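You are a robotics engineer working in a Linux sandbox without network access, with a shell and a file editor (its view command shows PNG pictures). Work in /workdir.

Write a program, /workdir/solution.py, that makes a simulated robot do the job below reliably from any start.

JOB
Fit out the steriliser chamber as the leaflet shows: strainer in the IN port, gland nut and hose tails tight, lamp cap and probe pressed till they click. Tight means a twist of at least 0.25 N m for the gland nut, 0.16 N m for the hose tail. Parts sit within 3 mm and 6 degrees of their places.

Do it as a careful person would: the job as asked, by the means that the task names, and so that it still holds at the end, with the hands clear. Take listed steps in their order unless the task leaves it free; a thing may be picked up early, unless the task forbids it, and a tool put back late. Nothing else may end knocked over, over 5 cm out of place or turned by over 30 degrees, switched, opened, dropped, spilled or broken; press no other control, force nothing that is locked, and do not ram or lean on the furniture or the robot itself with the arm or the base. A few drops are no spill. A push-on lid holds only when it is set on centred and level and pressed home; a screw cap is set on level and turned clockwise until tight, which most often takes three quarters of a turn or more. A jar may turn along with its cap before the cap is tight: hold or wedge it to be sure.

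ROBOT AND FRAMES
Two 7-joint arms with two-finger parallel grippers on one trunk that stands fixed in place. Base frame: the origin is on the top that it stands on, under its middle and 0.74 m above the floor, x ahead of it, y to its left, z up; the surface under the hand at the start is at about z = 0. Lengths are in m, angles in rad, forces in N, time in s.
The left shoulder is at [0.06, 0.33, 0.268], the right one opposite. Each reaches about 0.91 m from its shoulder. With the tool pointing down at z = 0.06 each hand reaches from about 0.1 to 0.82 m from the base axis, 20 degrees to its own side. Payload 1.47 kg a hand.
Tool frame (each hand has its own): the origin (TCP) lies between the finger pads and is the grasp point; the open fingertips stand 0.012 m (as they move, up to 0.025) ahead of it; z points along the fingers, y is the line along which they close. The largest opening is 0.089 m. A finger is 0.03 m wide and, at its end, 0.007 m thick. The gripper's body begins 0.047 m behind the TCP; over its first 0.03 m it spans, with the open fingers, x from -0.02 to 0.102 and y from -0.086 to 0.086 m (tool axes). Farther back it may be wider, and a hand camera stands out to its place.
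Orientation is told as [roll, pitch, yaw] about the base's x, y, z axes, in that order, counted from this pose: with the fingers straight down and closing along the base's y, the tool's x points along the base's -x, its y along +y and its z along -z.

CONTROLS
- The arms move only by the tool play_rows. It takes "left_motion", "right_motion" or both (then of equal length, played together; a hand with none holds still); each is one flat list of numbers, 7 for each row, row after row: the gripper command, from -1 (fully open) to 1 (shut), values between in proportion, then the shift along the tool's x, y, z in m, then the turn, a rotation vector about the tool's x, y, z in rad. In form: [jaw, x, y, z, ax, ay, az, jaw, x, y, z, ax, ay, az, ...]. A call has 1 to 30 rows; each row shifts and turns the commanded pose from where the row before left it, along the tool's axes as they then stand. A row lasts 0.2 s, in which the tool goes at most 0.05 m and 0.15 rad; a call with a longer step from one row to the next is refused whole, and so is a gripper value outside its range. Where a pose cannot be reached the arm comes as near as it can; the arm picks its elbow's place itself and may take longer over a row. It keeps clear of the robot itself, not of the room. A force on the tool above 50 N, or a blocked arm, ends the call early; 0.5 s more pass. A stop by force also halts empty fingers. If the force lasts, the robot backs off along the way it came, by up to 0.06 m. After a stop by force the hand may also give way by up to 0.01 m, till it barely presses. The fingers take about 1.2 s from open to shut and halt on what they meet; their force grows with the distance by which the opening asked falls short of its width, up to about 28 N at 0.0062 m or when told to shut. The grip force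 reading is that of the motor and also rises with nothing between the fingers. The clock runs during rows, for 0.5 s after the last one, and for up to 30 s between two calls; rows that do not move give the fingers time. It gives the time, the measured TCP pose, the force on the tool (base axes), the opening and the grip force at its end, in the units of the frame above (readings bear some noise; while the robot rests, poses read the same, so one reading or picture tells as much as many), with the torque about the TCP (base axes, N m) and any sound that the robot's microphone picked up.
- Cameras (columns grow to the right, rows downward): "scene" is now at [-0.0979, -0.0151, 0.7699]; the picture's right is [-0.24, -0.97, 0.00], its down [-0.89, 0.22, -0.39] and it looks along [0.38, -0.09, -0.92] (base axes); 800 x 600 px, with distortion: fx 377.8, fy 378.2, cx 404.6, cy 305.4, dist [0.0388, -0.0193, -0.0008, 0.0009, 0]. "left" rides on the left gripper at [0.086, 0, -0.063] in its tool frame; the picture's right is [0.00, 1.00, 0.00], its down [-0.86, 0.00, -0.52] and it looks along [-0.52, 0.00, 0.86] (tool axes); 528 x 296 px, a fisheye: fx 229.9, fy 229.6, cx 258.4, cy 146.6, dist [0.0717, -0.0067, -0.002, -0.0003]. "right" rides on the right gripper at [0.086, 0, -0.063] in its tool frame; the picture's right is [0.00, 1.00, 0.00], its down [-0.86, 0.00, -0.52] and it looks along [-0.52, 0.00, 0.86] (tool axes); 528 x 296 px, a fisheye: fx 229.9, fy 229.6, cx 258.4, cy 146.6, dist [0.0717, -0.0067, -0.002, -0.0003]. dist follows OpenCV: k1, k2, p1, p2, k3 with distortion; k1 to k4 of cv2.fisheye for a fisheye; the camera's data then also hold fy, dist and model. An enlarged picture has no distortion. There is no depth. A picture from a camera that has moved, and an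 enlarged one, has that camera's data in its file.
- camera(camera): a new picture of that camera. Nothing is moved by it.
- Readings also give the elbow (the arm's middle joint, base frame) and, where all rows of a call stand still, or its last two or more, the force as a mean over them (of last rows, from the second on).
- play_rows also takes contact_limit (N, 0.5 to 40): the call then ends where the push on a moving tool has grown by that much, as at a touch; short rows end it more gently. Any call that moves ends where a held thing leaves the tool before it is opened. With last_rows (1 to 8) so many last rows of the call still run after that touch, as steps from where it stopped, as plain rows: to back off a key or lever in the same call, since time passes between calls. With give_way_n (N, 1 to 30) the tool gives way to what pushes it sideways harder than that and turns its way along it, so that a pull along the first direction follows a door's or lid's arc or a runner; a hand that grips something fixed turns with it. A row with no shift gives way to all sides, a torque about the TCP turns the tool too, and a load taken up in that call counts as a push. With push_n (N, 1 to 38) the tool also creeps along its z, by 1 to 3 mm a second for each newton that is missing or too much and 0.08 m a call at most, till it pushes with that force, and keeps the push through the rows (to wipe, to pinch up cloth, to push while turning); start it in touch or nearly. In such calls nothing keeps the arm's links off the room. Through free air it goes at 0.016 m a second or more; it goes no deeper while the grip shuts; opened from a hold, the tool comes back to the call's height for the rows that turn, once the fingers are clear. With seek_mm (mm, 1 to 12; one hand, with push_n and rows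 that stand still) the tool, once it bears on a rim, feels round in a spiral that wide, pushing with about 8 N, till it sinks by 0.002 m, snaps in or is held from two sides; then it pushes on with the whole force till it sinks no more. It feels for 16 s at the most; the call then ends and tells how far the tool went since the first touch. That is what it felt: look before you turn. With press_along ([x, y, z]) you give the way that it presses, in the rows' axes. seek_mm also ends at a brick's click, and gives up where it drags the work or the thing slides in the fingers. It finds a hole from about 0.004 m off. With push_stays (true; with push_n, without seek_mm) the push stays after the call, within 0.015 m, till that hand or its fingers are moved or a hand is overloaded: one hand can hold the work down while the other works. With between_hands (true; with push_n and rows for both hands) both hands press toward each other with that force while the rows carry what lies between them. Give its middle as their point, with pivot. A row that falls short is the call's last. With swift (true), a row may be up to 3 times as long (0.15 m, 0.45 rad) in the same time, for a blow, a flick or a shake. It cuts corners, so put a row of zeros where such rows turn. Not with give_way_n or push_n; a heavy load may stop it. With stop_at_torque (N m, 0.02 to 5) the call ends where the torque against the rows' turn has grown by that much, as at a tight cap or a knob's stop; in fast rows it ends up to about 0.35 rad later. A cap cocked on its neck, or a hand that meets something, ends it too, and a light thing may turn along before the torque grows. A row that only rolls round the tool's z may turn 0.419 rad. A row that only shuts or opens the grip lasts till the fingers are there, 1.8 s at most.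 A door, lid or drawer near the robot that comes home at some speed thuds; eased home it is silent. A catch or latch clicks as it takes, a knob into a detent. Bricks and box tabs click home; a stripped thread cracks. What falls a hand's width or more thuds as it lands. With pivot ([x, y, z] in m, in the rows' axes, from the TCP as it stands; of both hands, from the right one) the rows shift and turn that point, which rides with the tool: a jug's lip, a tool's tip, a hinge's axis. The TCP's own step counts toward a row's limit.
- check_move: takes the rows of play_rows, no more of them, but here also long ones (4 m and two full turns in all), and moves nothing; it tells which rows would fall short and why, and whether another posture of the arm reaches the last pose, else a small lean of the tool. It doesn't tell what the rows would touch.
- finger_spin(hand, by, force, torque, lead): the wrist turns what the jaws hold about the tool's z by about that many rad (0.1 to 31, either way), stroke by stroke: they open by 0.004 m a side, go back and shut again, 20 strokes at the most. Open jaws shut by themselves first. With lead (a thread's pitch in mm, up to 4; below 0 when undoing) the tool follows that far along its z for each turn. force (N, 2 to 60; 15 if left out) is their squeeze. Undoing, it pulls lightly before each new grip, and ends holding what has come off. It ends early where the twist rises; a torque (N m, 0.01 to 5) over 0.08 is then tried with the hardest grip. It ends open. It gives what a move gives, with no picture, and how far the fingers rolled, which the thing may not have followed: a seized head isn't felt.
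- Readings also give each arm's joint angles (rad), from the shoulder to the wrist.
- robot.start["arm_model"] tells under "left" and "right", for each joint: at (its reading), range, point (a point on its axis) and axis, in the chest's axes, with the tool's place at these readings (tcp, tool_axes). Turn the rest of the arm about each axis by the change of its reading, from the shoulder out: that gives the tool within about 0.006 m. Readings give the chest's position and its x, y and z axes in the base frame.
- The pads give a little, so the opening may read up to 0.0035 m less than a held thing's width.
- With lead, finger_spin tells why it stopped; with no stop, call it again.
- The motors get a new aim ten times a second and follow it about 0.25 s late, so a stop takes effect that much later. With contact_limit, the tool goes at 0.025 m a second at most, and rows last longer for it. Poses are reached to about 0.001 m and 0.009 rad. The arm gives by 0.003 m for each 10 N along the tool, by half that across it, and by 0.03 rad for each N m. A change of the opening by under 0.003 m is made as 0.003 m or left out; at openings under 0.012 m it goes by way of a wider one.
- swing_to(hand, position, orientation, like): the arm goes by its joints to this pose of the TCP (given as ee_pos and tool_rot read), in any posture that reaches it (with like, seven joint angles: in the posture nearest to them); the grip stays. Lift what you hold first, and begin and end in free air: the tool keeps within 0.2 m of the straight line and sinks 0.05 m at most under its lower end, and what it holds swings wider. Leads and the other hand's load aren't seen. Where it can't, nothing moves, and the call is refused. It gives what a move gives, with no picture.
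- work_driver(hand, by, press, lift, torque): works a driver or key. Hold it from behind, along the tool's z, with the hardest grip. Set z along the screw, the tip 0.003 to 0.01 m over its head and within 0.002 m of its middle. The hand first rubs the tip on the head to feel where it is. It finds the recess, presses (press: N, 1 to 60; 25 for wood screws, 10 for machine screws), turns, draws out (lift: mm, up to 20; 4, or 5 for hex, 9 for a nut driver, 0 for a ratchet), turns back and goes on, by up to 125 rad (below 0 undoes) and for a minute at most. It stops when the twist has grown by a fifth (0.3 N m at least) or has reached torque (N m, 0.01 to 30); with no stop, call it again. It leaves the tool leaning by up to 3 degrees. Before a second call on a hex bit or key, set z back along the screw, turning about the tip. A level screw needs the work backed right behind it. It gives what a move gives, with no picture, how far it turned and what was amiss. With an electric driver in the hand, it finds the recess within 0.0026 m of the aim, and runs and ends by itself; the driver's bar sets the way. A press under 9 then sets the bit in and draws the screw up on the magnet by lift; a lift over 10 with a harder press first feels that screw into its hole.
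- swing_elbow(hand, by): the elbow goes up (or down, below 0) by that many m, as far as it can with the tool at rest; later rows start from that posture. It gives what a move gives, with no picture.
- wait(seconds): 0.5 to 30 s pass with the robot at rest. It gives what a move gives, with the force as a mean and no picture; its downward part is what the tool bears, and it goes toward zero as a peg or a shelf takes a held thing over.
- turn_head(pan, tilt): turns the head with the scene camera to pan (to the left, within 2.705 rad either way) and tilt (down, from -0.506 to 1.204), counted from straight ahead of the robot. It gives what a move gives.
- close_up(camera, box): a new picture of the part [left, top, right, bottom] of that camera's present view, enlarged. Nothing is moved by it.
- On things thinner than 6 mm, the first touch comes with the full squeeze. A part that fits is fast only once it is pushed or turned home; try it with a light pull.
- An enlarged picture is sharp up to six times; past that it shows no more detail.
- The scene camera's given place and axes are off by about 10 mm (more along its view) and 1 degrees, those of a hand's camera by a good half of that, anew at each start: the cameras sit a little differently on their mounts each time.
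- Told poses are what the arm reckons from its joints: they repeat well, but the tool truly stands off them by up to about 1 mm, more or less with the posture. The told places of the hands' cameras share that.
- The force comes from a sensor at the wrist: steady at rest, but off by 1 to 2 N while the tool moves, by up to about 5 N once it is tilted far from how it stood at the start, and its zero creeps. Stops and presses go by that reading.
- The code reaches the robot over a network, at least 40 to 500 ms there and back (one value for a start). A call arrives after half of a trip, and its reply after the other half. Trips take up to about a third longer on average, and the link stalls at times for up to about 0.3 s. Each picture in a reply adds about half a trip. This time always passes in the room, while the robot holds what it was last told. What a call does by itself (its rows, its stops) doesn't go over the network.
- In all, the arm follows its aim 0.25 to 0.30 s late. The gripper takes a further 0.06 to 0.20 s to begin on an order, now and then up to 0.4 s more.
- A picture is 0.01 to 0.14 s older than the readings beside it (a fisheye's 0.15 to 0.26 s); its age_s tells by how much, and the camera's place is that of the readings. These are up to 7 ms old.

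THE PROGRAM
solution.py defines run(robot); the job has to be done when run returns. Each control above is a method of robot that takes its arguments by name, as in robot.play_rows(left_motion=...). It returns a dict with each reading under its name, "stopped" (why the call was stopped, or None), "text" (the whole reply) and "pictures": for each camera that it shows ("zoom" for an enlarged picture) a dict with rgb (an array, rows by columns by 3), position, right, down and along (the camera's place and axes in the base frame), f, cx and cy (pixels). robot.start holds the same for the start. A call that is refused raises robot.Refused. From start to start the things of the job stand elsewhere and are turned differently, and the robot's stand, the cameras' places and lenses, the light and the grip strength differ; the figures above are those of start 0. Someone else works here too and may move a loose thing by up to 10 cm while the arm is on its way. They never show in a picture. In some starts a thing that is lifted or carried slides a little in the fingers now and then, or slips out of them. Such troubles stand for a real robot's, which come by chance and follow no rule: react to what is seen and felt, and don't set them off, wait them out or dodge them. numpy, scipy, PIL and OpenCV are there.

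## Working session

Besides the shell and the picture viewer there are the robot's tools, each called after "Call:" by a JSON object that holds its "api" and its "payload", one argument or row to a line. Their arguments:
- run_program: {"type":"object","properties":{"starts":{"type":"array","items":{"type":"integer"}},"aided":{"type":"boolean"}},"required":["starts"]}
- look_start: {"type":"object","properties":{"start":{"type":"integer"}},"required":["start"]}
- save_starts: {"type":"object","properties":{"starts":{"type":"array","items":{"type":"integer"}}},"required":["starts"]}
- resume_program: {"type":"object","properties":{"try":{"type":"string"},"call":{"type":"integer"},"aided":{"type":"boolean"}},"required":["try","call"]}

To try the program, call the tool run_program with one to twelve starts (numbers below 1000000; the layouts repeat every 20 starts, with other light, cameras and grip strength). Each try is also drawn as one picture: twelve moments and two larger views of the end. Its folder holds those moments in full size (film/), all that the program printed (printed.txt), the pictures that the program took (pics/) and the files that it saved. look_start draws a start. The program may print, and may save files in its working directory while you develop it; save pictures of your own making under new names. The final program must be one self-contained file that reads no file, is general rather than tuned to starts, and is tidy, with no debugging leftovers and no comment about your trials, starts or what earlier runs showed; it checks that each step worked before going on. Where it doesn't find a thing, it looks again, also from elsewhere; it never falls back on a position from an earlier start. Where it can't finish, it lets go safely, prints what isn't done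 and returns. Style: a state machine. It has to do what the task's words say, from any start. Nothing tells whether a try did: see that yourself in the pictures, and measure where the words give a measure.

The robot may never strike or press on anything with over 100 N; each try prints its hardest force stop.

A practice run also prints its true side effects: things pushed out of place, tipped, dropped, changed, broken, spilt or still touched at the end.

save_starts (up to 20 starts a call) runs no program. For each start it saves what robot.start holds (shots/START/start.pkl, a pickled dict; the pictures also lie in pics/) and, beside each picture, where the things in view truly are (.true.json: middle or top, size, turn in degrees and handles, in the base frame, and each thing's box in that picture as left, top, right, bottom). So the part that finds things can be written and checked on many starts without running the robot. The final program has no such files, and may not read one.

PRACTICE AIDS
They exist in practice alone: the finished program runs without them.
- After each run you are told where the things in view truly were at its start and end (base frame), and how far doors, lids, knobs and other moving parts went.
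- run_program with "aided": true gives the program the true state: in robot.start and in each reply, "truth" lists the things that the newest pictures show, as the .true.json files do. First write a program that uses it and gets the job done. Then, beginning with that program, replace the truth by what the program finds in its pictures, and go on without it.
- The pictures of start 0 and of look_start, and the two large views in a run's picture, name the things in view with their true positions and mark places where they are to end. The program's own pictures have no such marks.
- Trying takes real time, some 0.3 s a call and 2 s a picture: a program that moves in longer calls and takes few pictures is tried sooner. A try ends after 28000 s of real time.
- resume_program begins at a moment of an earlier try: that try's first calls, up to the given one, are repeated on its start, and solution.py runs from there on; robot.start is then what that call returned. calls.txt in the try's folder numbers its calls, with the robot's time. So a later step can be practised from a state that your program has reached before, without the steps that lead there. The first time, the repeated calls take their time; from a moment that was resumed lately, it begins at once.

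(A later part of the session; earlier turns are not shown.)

```bash
cd /workdir && ls -la . src dev && wc -l src/* && cat mk.sh && cat src/a_geom.py src/b_kin.py
```

```text
.:
total 116
drwxr-xr-x  8 agent agent  4096 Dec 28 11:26 .
drwxr-xr-x 22 root  root   4096 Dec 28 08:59 ..
drwxr-xr-x  2 agent agent  4096 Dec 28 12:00 dev
-rwxr-xr-x  1 agent agent   377 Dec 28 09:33 last.sh
-rwxr-xr-x  1 agent agent   323 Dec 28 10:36 lg.sh
-rwxr-xr-x  1 agent agent   507 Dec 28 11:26 lg2.sh
-rwxr-xr-x  1 agent agent   162 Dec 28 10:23 mk.sh
drwxr-xr-x  2 agent agent  4096 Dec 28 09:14 pics
drwxr-xr-x 52 agent agent  4096 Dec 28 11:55 runs
drwxr-xr-x 22 agent agent  4096 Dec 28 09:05 shots
-rw-r--r--  1 agent agent 68949 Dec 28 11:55 solution.py
drwxr-xr-x  2 agent agent  4096 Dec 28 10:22 src
drwxr-xr-x  3 agent agent  4096 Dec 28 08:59 start0

dev:
total 10096
drwxr-xr-x 2 agent agent     4096 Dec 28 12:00 .
drwxr-xr-x 8 agent agent     4096 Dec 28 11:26 ..
-rw-r--r-- 1 agent agent      456 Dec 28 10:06 CH.pkl
-rw-r--r-- 1 agent agent      774 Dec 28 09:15 D.pkl
-rw-r--r-- 1 agent agent     1658 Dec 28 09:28 D2.pkl
-rw-r--r-- 1 agent agent 10137848 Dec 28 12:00 S8.pkl
-rw-r--r-- 1 agent agent     7099 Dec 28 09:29 base.py
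-rw-r--r-- 1 agent agent     1645 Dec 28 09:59 cal.pkl
-rw-r--r-- 1 agent agent      641 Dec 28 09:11 e1.py
-rw-r--r-- 1 agent agent     1662 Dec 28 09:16 e2.py
-rw-r--r-- 1 agent agent     1505 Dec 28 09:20 e3.py
-rw-r--r-- 1 agent agent      685 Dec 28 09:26 e4.py
-rw-r--r-- 1 agent agent      536 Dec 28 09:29 e5.py
-rw-r--r-- 1 agent agent      754 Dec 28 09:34 e6.py
-rw-r--r-- 1 agent agent      738 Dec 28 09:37 e7.py
-rw-r--r-- 1 agent agent     2535 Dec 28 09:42 e8.py
-rw-r--r-- 1 agent agent     1621 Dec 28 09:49 e9.py
-rw-r--r-- 1 agent agent      329 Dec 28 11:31 ed.py
-rw-r--r-- 1 agent agent     2728 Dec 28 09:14 fit1.py
-rw-r--r-- 1 agent agent      677 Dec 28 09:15 fit2.py
-rw-r--r-- 1 agent agent     3289 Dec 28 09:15 fit3.py
-rw-r--r-- 1 agent agent     3577 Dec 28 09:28 fit4.py
-rw-r--r-- 1 agent agent     1082 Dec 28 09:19 g1.py
-rw-r--r-- 1 agent agent     1361 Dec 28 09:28 g2.py
-rw-r--r-- 1 agent agent     1230 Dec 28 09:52 g3.py
-rw-r--r-- 1 agent agent     6698 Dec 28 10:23 harness.py
-rw-r--r-- 1 agent agent     4233 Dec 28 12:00 lib.py
-rw-r--r-- 1 agent agent     1035 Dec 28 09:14 mont.py
-rw-r--r-- 1 agent agent      571 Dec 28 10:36 show.py
-rw-r--r-- 1 agent agent      634 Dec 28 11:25 sw.py
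-rw-r--r-- 1 agent agent     2051 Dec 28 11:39 sw2.py
-rw-r--r-- 1 agent agent      853 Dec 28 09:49 t1.py
-rw-r--r-- 1 agent agent      786 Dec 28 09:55 t2.py
-rw-r--r-- 1 agent agent      655 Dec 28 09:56 t3.py
-rw-r--r-- 1 agent agent     3220 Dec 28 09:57 t4.py
-rw-r--r-- 1 agent agent      869 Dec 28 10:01 t5.py
-rw-r--r-- 1 agent agent     1168 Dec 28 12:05 t6.py
-rw-r--r-- 1 agent agent     1812 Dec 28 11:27 t7.py
-rw-r--r-- 1 agent agent      545 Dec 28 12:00 t8.py
-rw-r--r-- 1 agent agent     1201 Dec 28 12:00 t9.py
-rw-r--r-- 1 agent agent     1593 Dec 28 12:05 truthw.py
-rw-r--r-- 1 agent agent     1436 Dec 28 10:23 x1.py
-rw-r--r-- 1 agent agent     5392 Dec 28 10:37 x2.py
-rw-r--r-- 1 agent agent     1079 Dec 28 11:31 x3.py
-rw-r--r-- 1 agent agent     1402 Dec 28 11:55 x4.py

src:
total 88
drwxr-xr-x 2 agent agent  4096 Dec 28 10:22 .
drwxr-xr-x 8 agent agent  4096 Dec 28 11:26 ..
-rw-r--r-- 1 agent agent  2068 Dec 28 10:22 a_geom.py
-rw-r--r-- 1 agent agent  3011 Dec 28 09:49 b_kin.py
-rw-r--r-- 1 agent agent  6415 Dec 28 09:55 c_shapes.py
-rw-r--r-- 1 agent agent  7655 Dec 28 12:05 d_models.py
-rw-r--r-- 1 agent agent  8644 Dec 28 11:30 e_vision.py
-rw-r--r-- 1 agent agent  7132 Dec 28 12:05 f_rig.py
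-rw-r--r-- 1 agent agent  9054 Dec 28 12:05 g_world.py
-rw-r--r-- 1 agent agent 10185 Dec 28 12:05 h_plan.py
-rw-r--r-- 1 agent agent  6174 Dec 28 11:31 i_eyes.py
-rw-r--r-- 1 agent agent  3756 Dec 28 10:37 j_hands.py
   83 src/a_geom.py
   58 src/b_kin.py
  148 src/c_shapes.py
  165 src/d_models.py
  178 src/e_vision.py
  172 src/f_rig.py
  184 src/g_world.py
  199 src/h_plan.py
  113 src/i_eyes.py
   91 src/j_hands.py
 1391 total
#!/bin/bash
cd /workdir; cat src/[a-y]_*.py dev/harness.py "$@" > solution.py; python3 -c "import ast;ast.parse(open('solution.py').read())" && wc -l solution.py
"""Fit out the steriliser chamber as its leaflet shows."""
import copy
import enum
import functools
import math
from dataclasses import dataclass, field

import cv2
import numpy as np
from scipy import ndimage
from scipy.optimize import least_squares
from scipy.sparse.csgraph import dijkstra
from scipy.spatial.transform import Rotation

HANDS = ("left", "right")
SIDE = {"left": 1.0, "right": -1.0}
UP = np.array([0.0, 0.0, 1.0])
FINGERS_DOWN = np.diag([-1.0, 1.0, -1.0])


# ---------------------------------------------------------------- geometry

def vec(*values):
    return np.array(values, float)


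def length(v):
    return np.linalg.norm(v, axis=-1)


def unit(v):
    return v / (length(v)[..., None] + 1e-12)


def wrap(angle):
    return (angle + np.pi) % (2 * np.pi) - np.pi


def turn(rotvec):
    return Rotation.from_rotvec(rotvec).as_matrix()


def rotvec_of(matrix):
    return Rotation.from_matrix(matrix).as_rotvec()


def about_z(angle):
    return turn(np.multiply.outer(angle, UP))


def about_y(angle):
    return turn(np.multiply.outer(angle, vec(0, 1, 0)))


def pose(position, rotation=None):
    """A 4 x 4 pose, or a stack of them."""
    rotation = np.eye(3) if rotation is None else np.asarray(rotation)
    position = np.asarray(position, float)
    out = np.zeros(np.broadcast_shapes(position.shape[:-1], rotation.shape[:-2]) + (4, 4))
    out[..., :3, :3], out[..., :3, 3], out[..., 3, 3] = rotation, position, 1.0
    return out


def shifted(frame, offset):
    """The pose moved by an offset in base axes."""
    return pose(frame[..., :3, 3] + offset, frame[..., :3, :3])


def apply(frame, points):
    return points @ np.swapaxes(frame[..., :3, :3], -1, -2) + frame[..., None, :3, 3]


def inverse(frame):
    return np.linalg.inv(frame)


def tool_rotation(yaw, tilt=0.0):
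    """Fingers down and closing level; the camera lies opposite the yaw, raised by the tilt."""
    return about_z(yaw) @ about_y(tilt) @ FINGERS_DOWN


def grid(*axes):
    return np.stack(np.meshgrid(*axes, indexing="ij"), -1).reshape(-1, len(axes))


# ---------------------------------------------------------------- arm model

class Chain:
    """Forward and inverse kinematics of one arm, for many poses at once."""

    def __init__(self, hand, start):
        model = start["arm_model"][hand]
        chest = pose(start["chest position"], np.array(start["chest axes"]).T)
        self.side = SIDE[hand]
        self.at = np.array(model["at"])
        self.low, self.high = np.array(model["range"]).T
        self.points = apply(chest, np.array(model["point"]))
        self.axes = unit(np.array(model["axis"]) @ chest[:3, :3].T)
        self.tool = chest @ pose(model["tcp"], turn(rotvec_of(np.array(model["tool_axes"]).T)))
        self.shoulder = self.points[0]

    def forward(self, q):
        """Tool poses, joint points and joint axes for rows of joint angles."""
        q = np.atleast_2d(q)
        frame = np.tile(np.eye(4), (len(q), 1, 1))
        points, axes = np.empty((2, len(q), 7, 3))
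        for j, (point, axis) in enumerate(zip(self.points, self.axes)):
            points[:, j] = frame[:, :3, :3] @ point + frame[:, :3, 3]
            axes[:, j] = frame[:, :3, :3] @ axis
            rotation = turn(np.outer(q[:, j] - self.at[j], axis))
            frame = frame @ pose(point - rotation @ point, rotation)
        return frame @ self.tool, points, axes

    def natural(self, goals):
        """A rough posture with the elbow up, to start the search from."""
        wrist = goals[:, :3, 3] - 0.2 * goals[:, :3, 2] - self.shoulder
        q = np.tile(vec(0, -0.4, 0, 2.1, 0, 1.2, 0), (len(goals), 1))
        q[:, 0] = -self.side * np.arctan2(wrist[:, 1], wrist[:, 0])
        reached, _, axes = self.forward(q)
        error = rotvec_of(goals[:, :3, :3] @ np.swapaxes(reached[:, :3, :3], 1, 2))
        q[:, 6] = (error * axes[:, 6]).sum(1)
        return q

    def solve(self, goals, seed=None):
        """Joint angles for the poses, and how far they stay from the limits (below 0: no solution)."""
        goals = goals.reshape(-1, 4, 4)
        free = seed is None
        q = self.natural(goals) if free else np.array(np.broadcast_to(seed, (len(goals), 7)))
        weight = vec(1, 1, 0.0 if free else 1, 1, 1, 1, 1)
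        for _ in range(30 if free else 12):
            reached, points, axes = self.forward(q)
            error = np.hstack([goals[:, :3, 3] - reached[:, :3, 3],
                               0.3 * rotvec_of(goals[:, :3, :3] @ np.swapaxes(reached[:, :3, :3], 1, 2))])
            jac = np.concatenate([np.cross(axes, reached[:, None, :3, 3] - points), 0.3 * axes], 2) * weight[:, None]
            gram = np.swapaxes(jac, 1, 2) @ jac + 1e-4 * np.eye(6)
            step = (jac @ np.linalg.solve(gram, error[..., None]))[..., 0]
            q += step * np.minimum(1, 0.4 / (np.abs(step).max(1, keepdims=True) + 1e-9))
            if free:
                q[:, 6] = wrap(q[:, 6])
        margin = np.minimum(q - self.low, self.high - q).min(1)
        return q, np.where(length(error) < 0.001, margin, -1.0)
```

```bash
cd /workdir && cat src/c_shapes.py src/d_models.py
```

```text
# ---------------------------------------------------------------- shapes

@dataclass
class Box:
    frame: np.ndarray
    half: np.ndarray
    opaque = True

    def at(self, frame):
        return Box(frame @ self.frame, self.half)

    def local(self, points):
        return (points - self.frame[:3, 3]) @ self.frame[:3, :3]

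    def distance(self, points):
        over = np.abs(self.local(points)) - self.half
        return length(np.maximum(over, 0)) + np.minimum(over.max(-1), 0)

    def contains(self, points):
        return (np.abs(self.local(points)) < self.half - 0.0002).all(-1)

    def edges(self, eye, spacing):
        """Points on the edges and the edges' directions there."""
        points, tangents = [], []
        for axis in range(3):
            count = int(2 * self.half[axis] / spacing) + 1
            spans = [vec(-h, h) for h in self.half]
            spans[axis] = ((np.arange(count) + 0.5) / count * 2 - 1) * self.half[axis]
            points.append(grid(*spans))
            tangents.append(np.tile(np.eye(3)[axis], (4 * count, 1)))
        return apply(self.frame, np.vstack(points)), np.vstack(tangents) @ self.frame[:3, :3].T

    def skin(self, spacing):
        """Points all over the surface."""
        points = grid(*[np.linspace(-h, h, int(np.ceil(2 * h / spacing)) + 1) for h in self.half])
        return apply(self.frame, points[(np.abs(points) > self.half - 1e-6).any(1)])


@dataclass
class Round:
    """A body of revolution about its z axis; outside and bore are rows of (height, radius)."""
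    frame: np.ndarray
    outside: np.ndarray
    bore: np.ndarray
    opaque: bool = True

    @property
    def half(self):
        return vec(self.outside[:, 1].max(), self.outside[:, 1].max(), self.outside[-1, 0])

    def at(self, frame):
        return Round(frame @ self.frame, self.outside, self.bore, self.opaque)

    def local(self, points):
        points = (points - self.frame[:3, 3]) @ self.frame[:3, :3]
        return np.hypot(points[..., 0], points[..., 1]), points[..., 2]

    def distance(self, points):
        radius, height = self.local(points)
        out, over = radius - self.half[0], np.abs(height) - self.half[2]
        return np.hypot(np.maximum(out, 0), np.maximum(over, 0)) + np.minimum(np.maximum(out, over), 0)

    def contains(self, points):
        radius, height = self.local(points)
        inside = (np.abs(height) < self.half[2] - 0.0002) & (radius < np.interp(height, *self.outside.T) - 0.0002)
        if len(self.bore):
            inside &= radius > np.interp(height, *self.bore.T, left=-1, right=-1) + 0.0002
        return inside

    def edges(self, eye, spacing):
        """Points on the rims and on the outline seen from the eye, and their directions."""
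        eye = (eye - self.frame[:3, 3]) @ self.frame[:3, :3]
        points, tangents = [], []
        for height, radius in np.vstack([self.outside, self.bore]):
            angle = np.linspace(0, 2 * np.pi, int(2 * np.pi * radius / spacing) + 4, endpoint=False)
            points.append(np.c_[radius * np.cos(angle), radius * np.sin(angle), np.full(len(angle), height)])
            tangents.append(np.c_[-np.sin(angle), np.cos(angle), 0 * angle])
        for (z0, r0), (z1, r1) in zip(self.outside[:-1], self.outside[1:]):
            grazing = (r0 + (r1 - r0) * (eye[2] - z0) / (z1 - z0)) / (math.hypot(eye[0], eye[1]) + 1e-9)
            if abs(grazing) < 1:
                count = int((z1 - z0) / spacing) + 1
                share = (np.arange(count)[:, None] + 0.5) / count
                for angle in math.atan2(eye[1], eye[0]) + vec(-1, 1) * math.acos(grazing):
                    low, high = (vec(r * math.cos(angle), r * math.sin(angle), z) for z, r in ((z0, r0), (z1, r1)))
                    points.append(low + share * (high - low))
                    tangents.append(np.tile(unit(high - low), (count, 1)))
        return apply(self.frame, np.vstack(points)), np.vstack(tangents) @ self.frame[:3, :3].T

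    def skin(self, spacing):
        """Points all over the outer surface."""
        heights = np.linspace(-self.half[2], self.half[2], int(2 * self.half[2] / spacing) + 2)
        height, angle = grid(heights, np.arange(12) * np.pi / 6).T
        radius = np.interp(height, *self.outside.T)
        return apply(self.frame, np.c_[radius * np.cos(angle), radius * np.sin(angle), height])


def box(x, y, z):
    """A box from its spans in mm."""
    spans = np.array([x, y, z], float) / 1000
    return Box(pose(spans.mean(1)), np.abs(spans[:, 1] - spans[:, 0]) / 2)


def lathe(outside, bore=(), at=(0, 0), opaque=True):
    """An upright body of revolution from (height, radius) pairs in mm."""
    middle = vec((outside[0][0] + outside[-1][0]) / 2, 0)
    rows = [(np.reshape(pairs, (-1, 2)) - middle) / 1000 for pairs in (outside, bore)]
    return Round(pose(vec(*at, middle[0]) / 1000), *rows, opaque)


def rod(start, end, radius):
    """A cylinder between two points, in m."""
    along = np.subtract(end, start)
    half = length(along) / 2
    return Round(pose(start + along / 2, frame_along(along)), np.array([[-half, radius], [half, radius]]), np.zeros((0, 2)))


def frame_along(axis):
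    """The least turn that lays z along the axis."""
    normal = np.cross(UP, unit(axis))
    if length(normal) < 1e-9:
        return np.eye(3) if axis[2] > 0 else FINGERS_DOWN
    return turn(unit(normal) * math.acos(unit(axis)[2]))


def placed(solids, frame):
    return [solid.at(frame) for solid in solids]


def hidden(points, eye, solids):
    """Which points lie behind one of the solids, seen from the eye."""
    ways = eye - points
    far, ways = length(ways), unit(ways)
    covered = np.zeros(len(points), bool)
    for solid in solids:
        if not solid.opaque:
            continue
        size = length(solid.half)
        towards = solid.frame[:3, 3] - points
        nearest = (towards * ways).sum(1)
        near = ~covered & (length(towards - nearest[:, None] * ways) < size) & (nearest > -size) & (nearest < far + size)
        if near.any():
            first = np.maximum(nearest[near] - size, 0.0006)
            last = np.minimum(nearest[near] + size, far[near] - 0.005)
            steps = first[:, None] + np.outer(np.maximum(last - first, 0), np.linspace(0, 1, 40) ** 1.5)
            covered[near] = solid.contains(points[near, None] + steps[..., None] * ways[near, None]).any(1)
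    return covered


# ---------------------------------------------------------------- the robot's and the job's things

FULL_OPENING = 0.0888
CAMERA_TILT = math.radians(31.1)
CAMERA_MOUNT = pose([0.086, 0, -0.063], about_y(-CAMERA_TILT) @ about_z(np.pi / 2))


def fingertip(opening):
    """How far the fingertips stand ahead of the TCP; they swing on 55 mm links."""
    return math.sqrt(0.055 ** 2 - (opening / 2 - 0.008935) ** 2) - 0.030039


def finger_solids(opening):
    """Pad, plate and rib of both fingers."""
    half, tip = 500 * opening + 0.1, 1000 * fingertip(opening) - 0.2
    return [box((-wide, wide), (side * (half + inner), side * (half + outer)), (tip - 50, tip - short))
            for side in (-1, 1)
            for wide, inner, outer, short in ((14, 0, 1.8, 0.8), (15.2, 1.8, 7, 0), (11, 7, 12.7, 19))]


def hand_solids(opening):
    """Knuckles, body and wrist."""
    half, tip = 500 * opening, 1000 * fingertip(opening)
    wide = max(half + 44, 62)
    return [*(box((-15, 15), (side * (half + 3), side * (half + 32)), (tip - 60, tip - 37)) for side in (-1, 1)),
            box((-14, 14), (-wide, wide), (-72, -28)), box((-22, 22), (-52, 52), (-85, -47)),
            box((-37, 37), (-52, 52), (-155, -80)), box((-57, -33), (-22, 22), (-122, -82)),
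            lathe([(-190, 40), (-155, 40)])]


CAMERA_SOLIDS = [box((74, 110), (-15, 15), (-104, -60)), box((35, 80), (-15, 15), (-130, -92))]
ARM_FOOT = [lathe([(0, 65), (12, 65)]), lathe([(12, 50), (150, 50)]), lathe([(150, 90), (330, 90)]),
            box((-115, -40), (-30, 30), (0, 60))]
MAST = [lathe([(0, 53), (52, 53)]), lathe([(52, 42), (85, 42)]), box((-95, 73), (-31, 31), (82, 102)),
        rod(vec(0, 0, 0.1), vec(-0.1, 0, 0.8), 0.026)]

NECK, IN_PORT, OUT_PORT, PROBE_PORT = (0, 0), (0, 0.080), (0, -0.080), (-0.058, 0)


def threaded_port(y, foot, top):
    return [lathe([(foot, 11.1), (top - 11.6, 11.1)], at=(0, y)),
            lathe([(top - 11.6, 9.9), (top, 9.6)], [(top - 30, 6.7), (top - 0.7, 6.7), (top, 7.5)], at=(0, y))]


CHAMBER = [box((-85, 50), (-115, 115), (0, 9)), lathe([(9, 32.4), (13, 32.4)]), lathe([(13, 24.9), (93, 24.9)]),
           lathe([(93, 16.5), (105, 16.3)], [(60, 11.75), (103.9, 11.75), (105, 13)]),
           *threaded_port(80, 9, 56), *threaded_port(-80, 49, 90),
           lathe([(9, 8.9), (55, 8.9)], [(20, 3.6), (53.6, 3.6), (55, 5)], at=(-58, 0)),
           rod(vec(0, 0.02, 0.020), vec(0, 0.075, 0.020), 0.007), rod(vec(0, -0.02, 0.060), vec(0, -0.075, 0.060), 0.007),
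           rod(vec(-0.02, 0, 0.0285), vec(-0.055, 0, 0.0285), 0.0035)]
LEAFLET = [Box(pose([-0.019, 0, 0.1315], about_y(0.52)), vec(0.002, 0.21, 0.1525))]
BLOCK = [box((-100, 100), (-28, 28), (0, 28))]
LEVEL = np.pi / 2


@dataclass
class Kind:
    """A kind of part. Its frame lies under its middle as it stands in the chamber, with z up."""
    name: str
    solids: list
    width: float        # across the place where it is gripped
    zone: tuple         # heights between which it may be gripped
    tip: float          # height of the fingertips in a grip from above
    leans: tuple        # angles from upright at which it can come to rest
    stands: bool = True
    squeeze: float = 0.007

    @property
    def height(self):
        return max(solid.frame[2, 3] + solid.half[2] for solid in self.solids)

    @property
    def radius(self):
        return max(solid.half[0] for solid in self.solids)

    def lowest(self, frame):
        """The height of its lowest point at a pose."""
        heights, radii = np.vstack([solid.outside + [solid.frame[2, 3], 0] for solid in self.solids]).T
        return frame[2, 3] + (heights * frame[2, 2] - radii * length(frame[2, :2])).min()

    def middle(self, frame):
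        return frame[..., :3, 3] + frame[..., :3, 2] * self.height / 2

    def resting(self, place, lean=0.0, bearing=0.0):
        """Its pose on a level surface, with its middle over the place and its top leaning toward the bearing."""
        frame = pose(place, about_z(bearing) @ about_y(lean) @ about_z(np.pi)) @ pose(-UP * self.height / 2)
        return shifted(frame, UP * (place[2] - self.lowest(frame)))

    def settled(self, frame, floor=0.0):
        """The pose of rest that is nearest to the frame."""
        lean, bearing = attitude(frame)
        return self.resting([*self.middle(frame)[:2], floor], min(self.leans, key=lambda rest: abs(rest - lean)), bearing)


def attitude(frame):
    """How far the frame's z leans from upright, and toward which bearing."""
    return math.atan2(length(frame[:2, 2]), frame[2, 2]), math.atan2(frame[1, 2], frame[0, 2])


SLEEVE = Kind("quartz sleeve", [lathe([(0, 9.5), (2, 11), (100, 11)], [(100, 9)], opaque=False)],
              0.022, (0.08, 0.1), 0.0895, (0, LEVEL), stands=False)
SEAL = Kind("sleeve seal", [lathe([(0, 16.5), (8, 16.5)], [(0, 11.3), (7, 11.3), (8, 12.3)])],
            0.033, (0, 0.008), 0.002, (0,), squeeze=0.004)
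NUT = Kind("gland nut", [lathe([(0, 24.6), (20, 24.6), (22, 23.8)], [(0, 11.6), (21.3, 11.6), (22, 12.4)])],
           0.050, (0, 0.022), 0.004, (0, LEVEL, np.pi))
LAMP = Kind("purple lamp", [lathe([(0, 7.5), (119, 7.5)])], 0.015, (0.1, 0.119), 0.105, (0, LEVEL), stands=False)
CAP = Kind("lamp cap", [lathe([(0, 14), (27.5, 14), (31, 10)])], 0.028, (0.002, 0.027), 0.008, (0, LEVEL, np.pi))
STRAINER = Kind("inlet strainer", [lathe([(0, 6), (32, 6)])], 0.012, (0.018, 0.032), 0.021, (0, LEVEL))
TAIL = Kind("hose tail", [lathe([(0, 16), (19, 16)], [(0, 10.5), (12, 10.5)]), lathe([(19, 15.3), (23.5, 5.8)]),
                          lathe([(23.5, 6), (39.6, 6.35), (46, 5.4)], [(30, 4.45), (46, 4.45)])],
            0.032, (0, 0.019), 0.003, (0, LEVEL, 1.945))
PROBE = Kind("temperature probe", [lathe([(0, 2.5), (21, 2.5)]), lathe([(21, 9.5), (41, 9.5), (45, 7)])],
             0.019, (0.022, 0.043), 0.028, (LEVEL, 1.25, np.pi), stands=False)


@dataclass
class Step:
    """One step of the leaflet; the heights are those of the part's foot."""
    name: str
    kind: Kind
    place: tuple        # in the chamber's frame
    entry: float        # where it first meets the chamber
    inside: float       # below this it is past the rim
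    deep: float         # how far the fingers take it
    home: float         # where it ends
    press: bool = False
    torque: float = 0.0
    pitch: float = 0.0


STEPS = [Step("quartz sleeve in the neck", SLEEVE, NECK, 0.105, 0.095, 0.018, 0.018),
         Step("seal over the sleeve", SEAL, NECK, 0.118, 0.118, 0.112, 0.105),
         Step("gland nut tight", NUT, NECK, 0.118, 0.1045, 0.097, 0.097, torque=0.37, pitch=0.002),
         Step("lamp in the sleeve", LAMP, NECK, 0.119, 0.105, 0.022, 0.022),
         Step("lamp cap clicked on", CAP, NECK, 0.141, 0.132, 0.118, 0.118, press=True),
         Step("strainer in the IN port", STRAINER, IN_PORT, 0.056, 0.048, 0.0365, 0.034),
         Step("hose tail tight on IN", TAIL, IN_PORT, 0.066, 0.0545, 0.050, 0.050, torque=0.26, pitch=0.0015),
         Step("hose tail tight on OUT", TAIL, OUT_PORT, 0.090, 0.0885, 0.084, 0.084, torque=0.26, pitch=0.0015),
         Step("probe clicked in", PROBE, PROBE_PORT, 0.055, 0.051, 0.038, 0.034, press=True)]


def seat_of(step, chamber):
    return chamber @ pose([*step.place, step.home])


@dataclass(eq=False)
class Part:
    kind: Kind
    frame: np.ndarray = None
    fitted: bool = False
    moves: int = 0      # how often it was set down on the table

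    @property
    def upright(self):
        return self.frame[2, 2] > 0.7

    @property
    def inverted(self):
        return self.frame[2, 2] < -0.7

    @property
    def middle(self):
        return self.kind.middle(self.frame)
```

```bash
cd /workdir && cat src/e_vision.py src/f_rig.py
```

```text
# ---------------------------------------------------------------- pictures

def told_pose(picture):
    axes = np.array([picture["right"], picture["down"], picture["along"]], float).T
    return pose(picture["position"], turn(rotvec_of(axes)))


class View:
    """A picture with its lens and its camera's pose, corrected for the way the camera sits on its mount."""

    def __init__(self, picture, told, correction):
        self.rgb = picture["rgb"]
        self.told = told
        self.frame = told @ correction
        self.focal = vec(picture["f"], picture.get("fy", picture["f"]))
        self.centre = vec(picture["cx"], picture["cy"])
        self.model, self.dist = picture.get("model"), picture.get("dist")
        self.size = vec(*self.rgb.shape[1::-1])
        self.blockers = []
        self._tensor = None

    @property
    def eye(self):
        return self.frame[:3, 3]

    def behind(self, solids):
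        """The same view with more things that may hide others."""
        self.tensor()
        view = copy.copy(self)
        view.blockers = [*self.blockers, *solids]
        return view

    def lens(self, points):
        """Pixels of points given in the camera's frame."""
        flat = points[..., :2] / np.maximum(points[..., 2:], 1e-3)
        if self.model == "fisheye":
            angle = np.arctan2(length(points[..., :2]), points[..., 2])
            flat = unit(points[..., :2]) * (angle * np.polyval([*self.dist[::-1], 1], angle ** 2))[..., None]
        elif self.model == "radial":
            k1, k2, p1, p2, k3 = self.dist
            x, y = flat[..., 0], flat[..., 1]
            square = np.minimum(x * x + y * y, 2.5)
            scale = np.polyval([k3, k2, k1, 1], square)
            flat = np.stack([x * scale + 2 * p1 * x * y + p2 * (square + 2 * x * x),
                             y * scale + 2 * p2 * x * y + p1 * (square + 2 * y * y)], -1)
        return flat * self.focal + self.centre

    def project(self, points):
        return self.lens((points - self.eye) @ self.frame[:3, :3])

    def shows(self, pixels, border=2):
        return ((pixels > border) & (pixels < self.size - 1 - border)).all(-1)

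    def tensor(self):
        """Edge strength, and edge direction as a doubled angle, at each pixel; the noise level is 1."""
        if self._tensor is None:
            image = cv2.GaussianBlur(np.log(self.rgb.astype(np.float32) + 60), (0, 0), 1.0)
            across, down = cv2.Sobel(image, -1, 1, 0), cv2.Sobel(image, -1, 0, 1)
            xx, yy, xy = (across * across).sum(2), (down * down).sum(2), (across * down).sum(2)
            noise = 4 * np.median(xx + yy) + 0.002
            self._tensor = np.dstack([xx + yy, xx - yy, 2 * xy]) / np.float32(noise)
        return self._tensor


def sample(image, pixels):
    pixels = pixels.astype(np.float32)
    rows = pixels.reshape(-1, pixels.shape[-2], 2)
    values = np.concatenate([cv2.remap(image, rows[i:i + 30000], None, cv2.INTER_LINEAR)
                             for i in range(0, len(rows), 30000)])
    return values.reshape(pixels.shape[:-1] + image.shape[2:])


class Outline:
    """The edges of some solids that a view should show when the solids stand at a pose in its camera's frame."""

    def __init__(self, view, solids, relative, spacing):
        self.view = view
        eye = inverse(relative)[:3, 3]
        points, tangents = map(np.vstack, zip(*(solid.edges(eye, spacing) for solid in solids)))
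        seen = apply(relative, points)
        pixels = view.lens(seen)
        along = view.lens(seen + 1e-4 * tangents @ relative[:3, :3].T) - pixels
        keep = view.shows(pixels, 4) & (seen[:, 2] > 0.02)
        keep[keep] = ~hidden(points[keep], eye, solids)
        keep[keep] = ~hidden(apply(view.frame, seen[keep]), view.eye, view.blockers)
        self.points, self.pixels = points[keep], pixels[keep]
        self.normals = unit(along[keep, ::-1] * vec(1, -1))
        self.doubled = np.c_[self.normals[:, 0] ** 2 - self.normals[:, 1] ** 2, 2 * self.normals.prod(1)]
        self.scale = view.focal[0] / np.abs(relative[2, 3])

    def agreement(self, relatives, blur):
        """How well the picture's edges run along the outline, from -1 to 1, at each of many poses."""
        if len(self.points) < 8:
            return np.zeros(len(relatives))
        tensor = self.view.tensor()
        directions = cv2.GaussianBlur(tensor[..., 1:] / (tensor[..., :1] + 1), (0, 0), max(blur * self.scale, 0.5))
        values = sample(directions, self.view.lens(apply(relatives, self.points)))
        return (values * self.doubled).sum(-1).mean(-1)

    def match(self, reach):
        """Finds the picture's edge beside each point of the outline, and how much to trust it."""
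        self.targets, self.trust = self.pixels, np.zeros(len(self.points))
        if not len(self.points):
            return
        span = max(reach * self.scale, 1.5)
        offsets = np.linspace(-span, span, 2 * int(2 * span) + 1)
        tensor = sample(self.view.tensor(), self.pixels[:, None] + self.normals[:, None] * offsets[:, None])
        aligned = (tensor[..., 1:] * self.doubled[:, None]).sum(-1)
        strength = np.sqrt(np.maximum(tensor[..., 0] + aligned, 0) / 2)
        before, here, after = strength[:, :-2], strength[:, 1:-1], strength[:, 2:]
        quality = np.clip(aligned / (tensor[..., 0] + 2), 0, 1)[:, 1:-1] ** 3 * ((here >= before) & (here > after))
        merit = quality * here ** 0.5 * np.exp(-1.5 * (offsets[1:-1] / span) ** 2)
        pick = np.arange(len(merit)), merit.argmax(1)
        bend = np.minimum(before[pick] - 2 * here[pick] + after[pick], -1e-6)
        fine = np.clip((before[pick] - after[pick]) / bend / 2, -0.5, 0.5) * (offsets[1] - offsets[0])
        self.targets = self.pixels + self.normals * (offsets[1:-1][pick[1]] + fine)[:, None]
        self.trust = quality[pick]

    def misfit(self, relative):
        """Distance in m from each point of the outline to the edge that it was matched with."""
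        return ((self.view.lens(apply(relative, self.points)) - self.targets) * self.normals).sum(1) / self.scale


def refine(sightings, values, spread, reaches, spacing=0.002, prior=None):
    """Fits values to the edges in pictures; a sighting is (view, solids, values -> pose in the camera's frame).

    Returns the values and the share of the outline that lies on an edge of the picture."""
    values = np.array(values, float)
    prior = values.copy() if prior is None else prior
    for reach in reaches:
        outlines = [Outline(view, solids, relative(values), spacing) for view, solids, relative in sightings]
        for outline in outlines:
            outline.match(reach)
        trust = np.concatenate([outline.trust for outline in outlines])
        if len(trust) < 8:
            return values, 0.0

        def misfit(trial):
            return np.concatenate([o.misfit(s[2](trial)) for o, s in zip(outlines, sightings)])

        errors = misfit(values)
        slopes = np.array([misfit(values + 0.01 * step) - errors for step in np.diag(spread)]).T / 0.01
        change = np.zeros(len(values))
        for width in reach * vec(0.6, 0.4, 0.3, 0.25, 0.25):
            weight = trust / (1 + ((errors + slopes @ change) / width) ** 2) ** 2 * spacing / 0.01 / 0.0003 ** 2
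            change = np.linalg.solve(slopes.T @ (slopes * weight[:, None]) + np.eye(len(values)),
                                     (prior - values) / spread - slopes.T @ (weight * errors))
        values += change * spread
        errors += slopes @ change
    return values, float(np.mean(trust / (1 + (errors / (0.5 * reaches[-1])) ** 4)))


def nudge(values):
    """A small change of pose from three shifts and a rotation vector."""
    return pose(values[:3], turn(values[3:6]))


def standing(values):
    """The pose of a thing on the table from x, y and its turn."""
    return pose([values[0], values[1], 0], about_z(values[2]))


def spread_over(*halves, step):
    """Shifts on a grid, out to the given distance along each axis."""
    return grid(*[np.arange(-round(half / step), round(half / step) + 1) * step for half in halves])


def sweep(view, solids, frames, shifts, step, spacing=0.003):
    """Tries each pose at all the shifts; returns the pose whose outline agrees best, and how well."""
    to_camera, best = inverse(view.frame), (frames[0], -1.0)
    for frame in frames:
        trials = shifted(frame, shifts)
        scores = Outline(view, solids, to_camera @ frame, spacing).agreement(to_camera @ trials, step / 2)
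        if scores.max() > best[1]:
            best = trials[scores.argmax()], float(scores.max())
    return best


# ---------------------------------------------------------------- the robot

class Setback(Exception):
    """Something did not work; the step may be tried again."""


class Unreachable(Setback):
    """The arm did not get where it was sent."""


class Rig:
    """The robot with its latest readings."""

    def __init__(self, robot):
        self.robot = robot
        self.readings = dict(robot.start)
        self.settled = True
        self.clicks = 0
        self.arms = [Arm(self, hand) for hand in HANDS]

    def call(self, control, **arguments):
        reply = getattr(self.robot, control)(**arguments)
        self.readings.update(reply)
        self.clicks += any(sound in str(reply.get("heard")) for sound in ("snap", "click"))
        if control in ("play_rows", "swing_to", "turn_head"):
            self.settled = False
        return reply

    def settle(self):
        if not self.settled:
            self.call("wait", seconds=0.5)
            self.settled = True

    def picture(self, camera, region=None):
        self.settle()
        if region is None:
            return self.call("camera", camera=camera)["pictures"][camera]
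        return self.call("close_up", camera=camera, box=region)["pictures"]["zoom"]

    def other(self, arm):
        return self.arms[arm is self.arms[0]]


def region_round(view, points, margin):
    """The part of a view that holds the points with a margin in m round them, or None."""
    pixels = view.project(points)
    if not view.shows(pixels.mean(0), 4):
        return None
    border = margin * view.focal[0] / length(points - view.eye).min()
    half = max((np.ptp(pixels, axis=0) / 2 + border).max(), view.size[0] / 20)
    middle = (pixels.min(0) + pixels.max(0)) / 2
    return [int(v) for v in (*np.maximum(middle - half, 0), *np.minimum(middle + half, view.size))]


class Arm:
    """One arm with its hand, its camera and the pose that it was last told to take."""

    def __init__(self, rig, hand):
        self.rig, self.hand = rig, hand
        self.chain = Chain(hand, rig.readings)
        self.lens = rig.readings["pictures"][hand]
        self.correction = np.eye(4)     # how the camera sits on its mount
        self.chamber = None             # the chamber's pose as this arm reckons it
        self.aim = self.tool
        self.opening = FULL_OPENING
        self.part = None        # what it holds
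        self.hold = None        # that part's pose in the tool frame

    def reading(self, name):
        return np.array(self.rig.readings[f"{self.hand}_{name}"], float)

    @property
    def tool(self):
        return pose(self.reading("ee_pos"), Rotation.from_euler("xyz", self.reading("tool_rot")).as_matrix() @ FINGERS_DOWN)

    @property
    def joints(self):
        return self.reading("joint angles")

    @property
    def width(self):
        return float(self.reading("grip_width"))

    @property
    def force(self):
        return self.reading("contact_force")

    def rows_to(self, goal, step, angle):
        """Rows that lead straight from the present aim to the goal."""
        shift = goal[:3, 3] - self.aim[:3, 3]
        rotvec = rotvec_of(self.aim[:3, :3].T @ goal[:3, :3])
        count = int(max(length(shift) / step, length(rotvec) / angle)) + 1
        return [np.r_[shift / count @ self.aim[:3, :3] @ turn(rotvec * i / count), rotvec / count] for i in range(count)]

    def motion(self, rows):
        jaw = float(np.clip(1 - 2 * self.opening / FULL_OPENING, -1, 1))
        return {f"{self.hand}_motion": [float(value) for row in rows for value in (jaw, *row)]}

    def play(self, rows, **options):
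        """Plays the rows; returns why they were stopped, or None."""
        for first in range(0, len(rows), 30):
            stopped = self.rig.call("play_rows", **self.motion(rows[first:first + 30]), **options)["stopped"]
            if stopped:
                return stopped
        return None

    def glide(self, goal, step=0.03, angle=0.12, **options):
        """Goes straight to the goal; returns why it was stopped short of it, or None."""
        begin = self.aim
        stopped = self.play(self.rows_to(goal, step, angle), **options)
        self.aim = goal
        if stopped and "measured" in stopped:
            self.aim = self.tool
        elif stopped:
            way = np.r_[goal[:3, 3] - begin[:3, 3], 0.05 * rotvec_of(goal[:3, :3] @ begin[:3, :3].T)]
            gone = np.r_[self.tool[:3, 3] - begin[:3, 3], 0.05 * rotvec_of(self.tool[:3, :3] @ begin[:3, :3].T)]
            way *= gone @ way / (way @ way + 1e-12)
            self.aim = pose(begin[:3, 3] + way[:3], turn(way[3:] / 0.05) @ begin[:3, :3])
        if not same_pose(self.aim, self.tool, 0.002 + 0.0004 * length(self.force), 0.04):
            self.aim = self.tool
        return stopped

    def move(self, goal, **options):
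        """Goes straight to the goal through free air."""
        for _ in range(2):
            stopped = self.glide(goal, **options)
            if stopped:
                raise Setback(f"the {self.hand} hand {stopped}")
            if self.aim is goal:
                return
        if not same_pose(goal, self.tool, 0.005, 0.06):
            raise Unreachable(f"the {self.hand} hand fell short")

    def can_glide(self, goal):
        reply = self.rig.call("check_move", **self.motion(self.rows_to(goal, 0.04, 0.4)))
        return "short by" not in reply["text"]

    def swing(self, goal, joints):
        orientation = Rotation.from_matrix(goal[:3, :3] @ FINGERS_DOWN).as_euler("xyz")
        try:
            stopped = self.rig.call("swing_to", hand=self.hand, position=goal[:3, 3].tolist(),
                                    orientation=orientation.tolist(), like=joints.tolist())["stopped"]
        except self.rig.robot.Refused as refusal:
            raise Unreachable(f"the {self.hand} arm cannot swing there: {refusal}")
        self.aim = goal
        if stopped or not same_pose(goal, self.tool, 0.01, 0.06):
            self.aim = self.tool
            raise (Setback if stopped else Unreachable)(f"the {self.hand} arm's swing fell short: {stopped}")

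    def grip(self, opening):
        opening = float(np.clip(opening, 0, FULL_OPENING))
        if abs(opening - self.opening) > 0.001:
            self.opening = opening
            self.play([np.zeros(6)])

    def look(self, points=None, margin=0.0):
        """A picture from the hand's camera, enlarged round the points if there are any."""
        region = None
        if points is not None:
            region = region_round(View(self.lens, self.aim @ CAMERA_MOUNT, self.correction), np.atleast_2d(points), margin)
        picture = self.rig.picture(self.hand, region)
        tool = pose(self.tool[:3, 3], (told_pose(picture) @ inverse(CAMERA_MOUNT))[:3, :3])
        view = View(picture, tool @ CAMERA_MOUNT, self.correction)
        view.tool = tool
        view.blockers = placed(finger_solids(self.width) + hand_solids(self.width)[:4], tool)
        return view


def same_pose(a, b, distance, angle):
    return length(a[:3, 3] - b[:3, 3]) < distance and length(rotvec_of(a[:3, :3] @ b[:3, :3].T)) < angle
```

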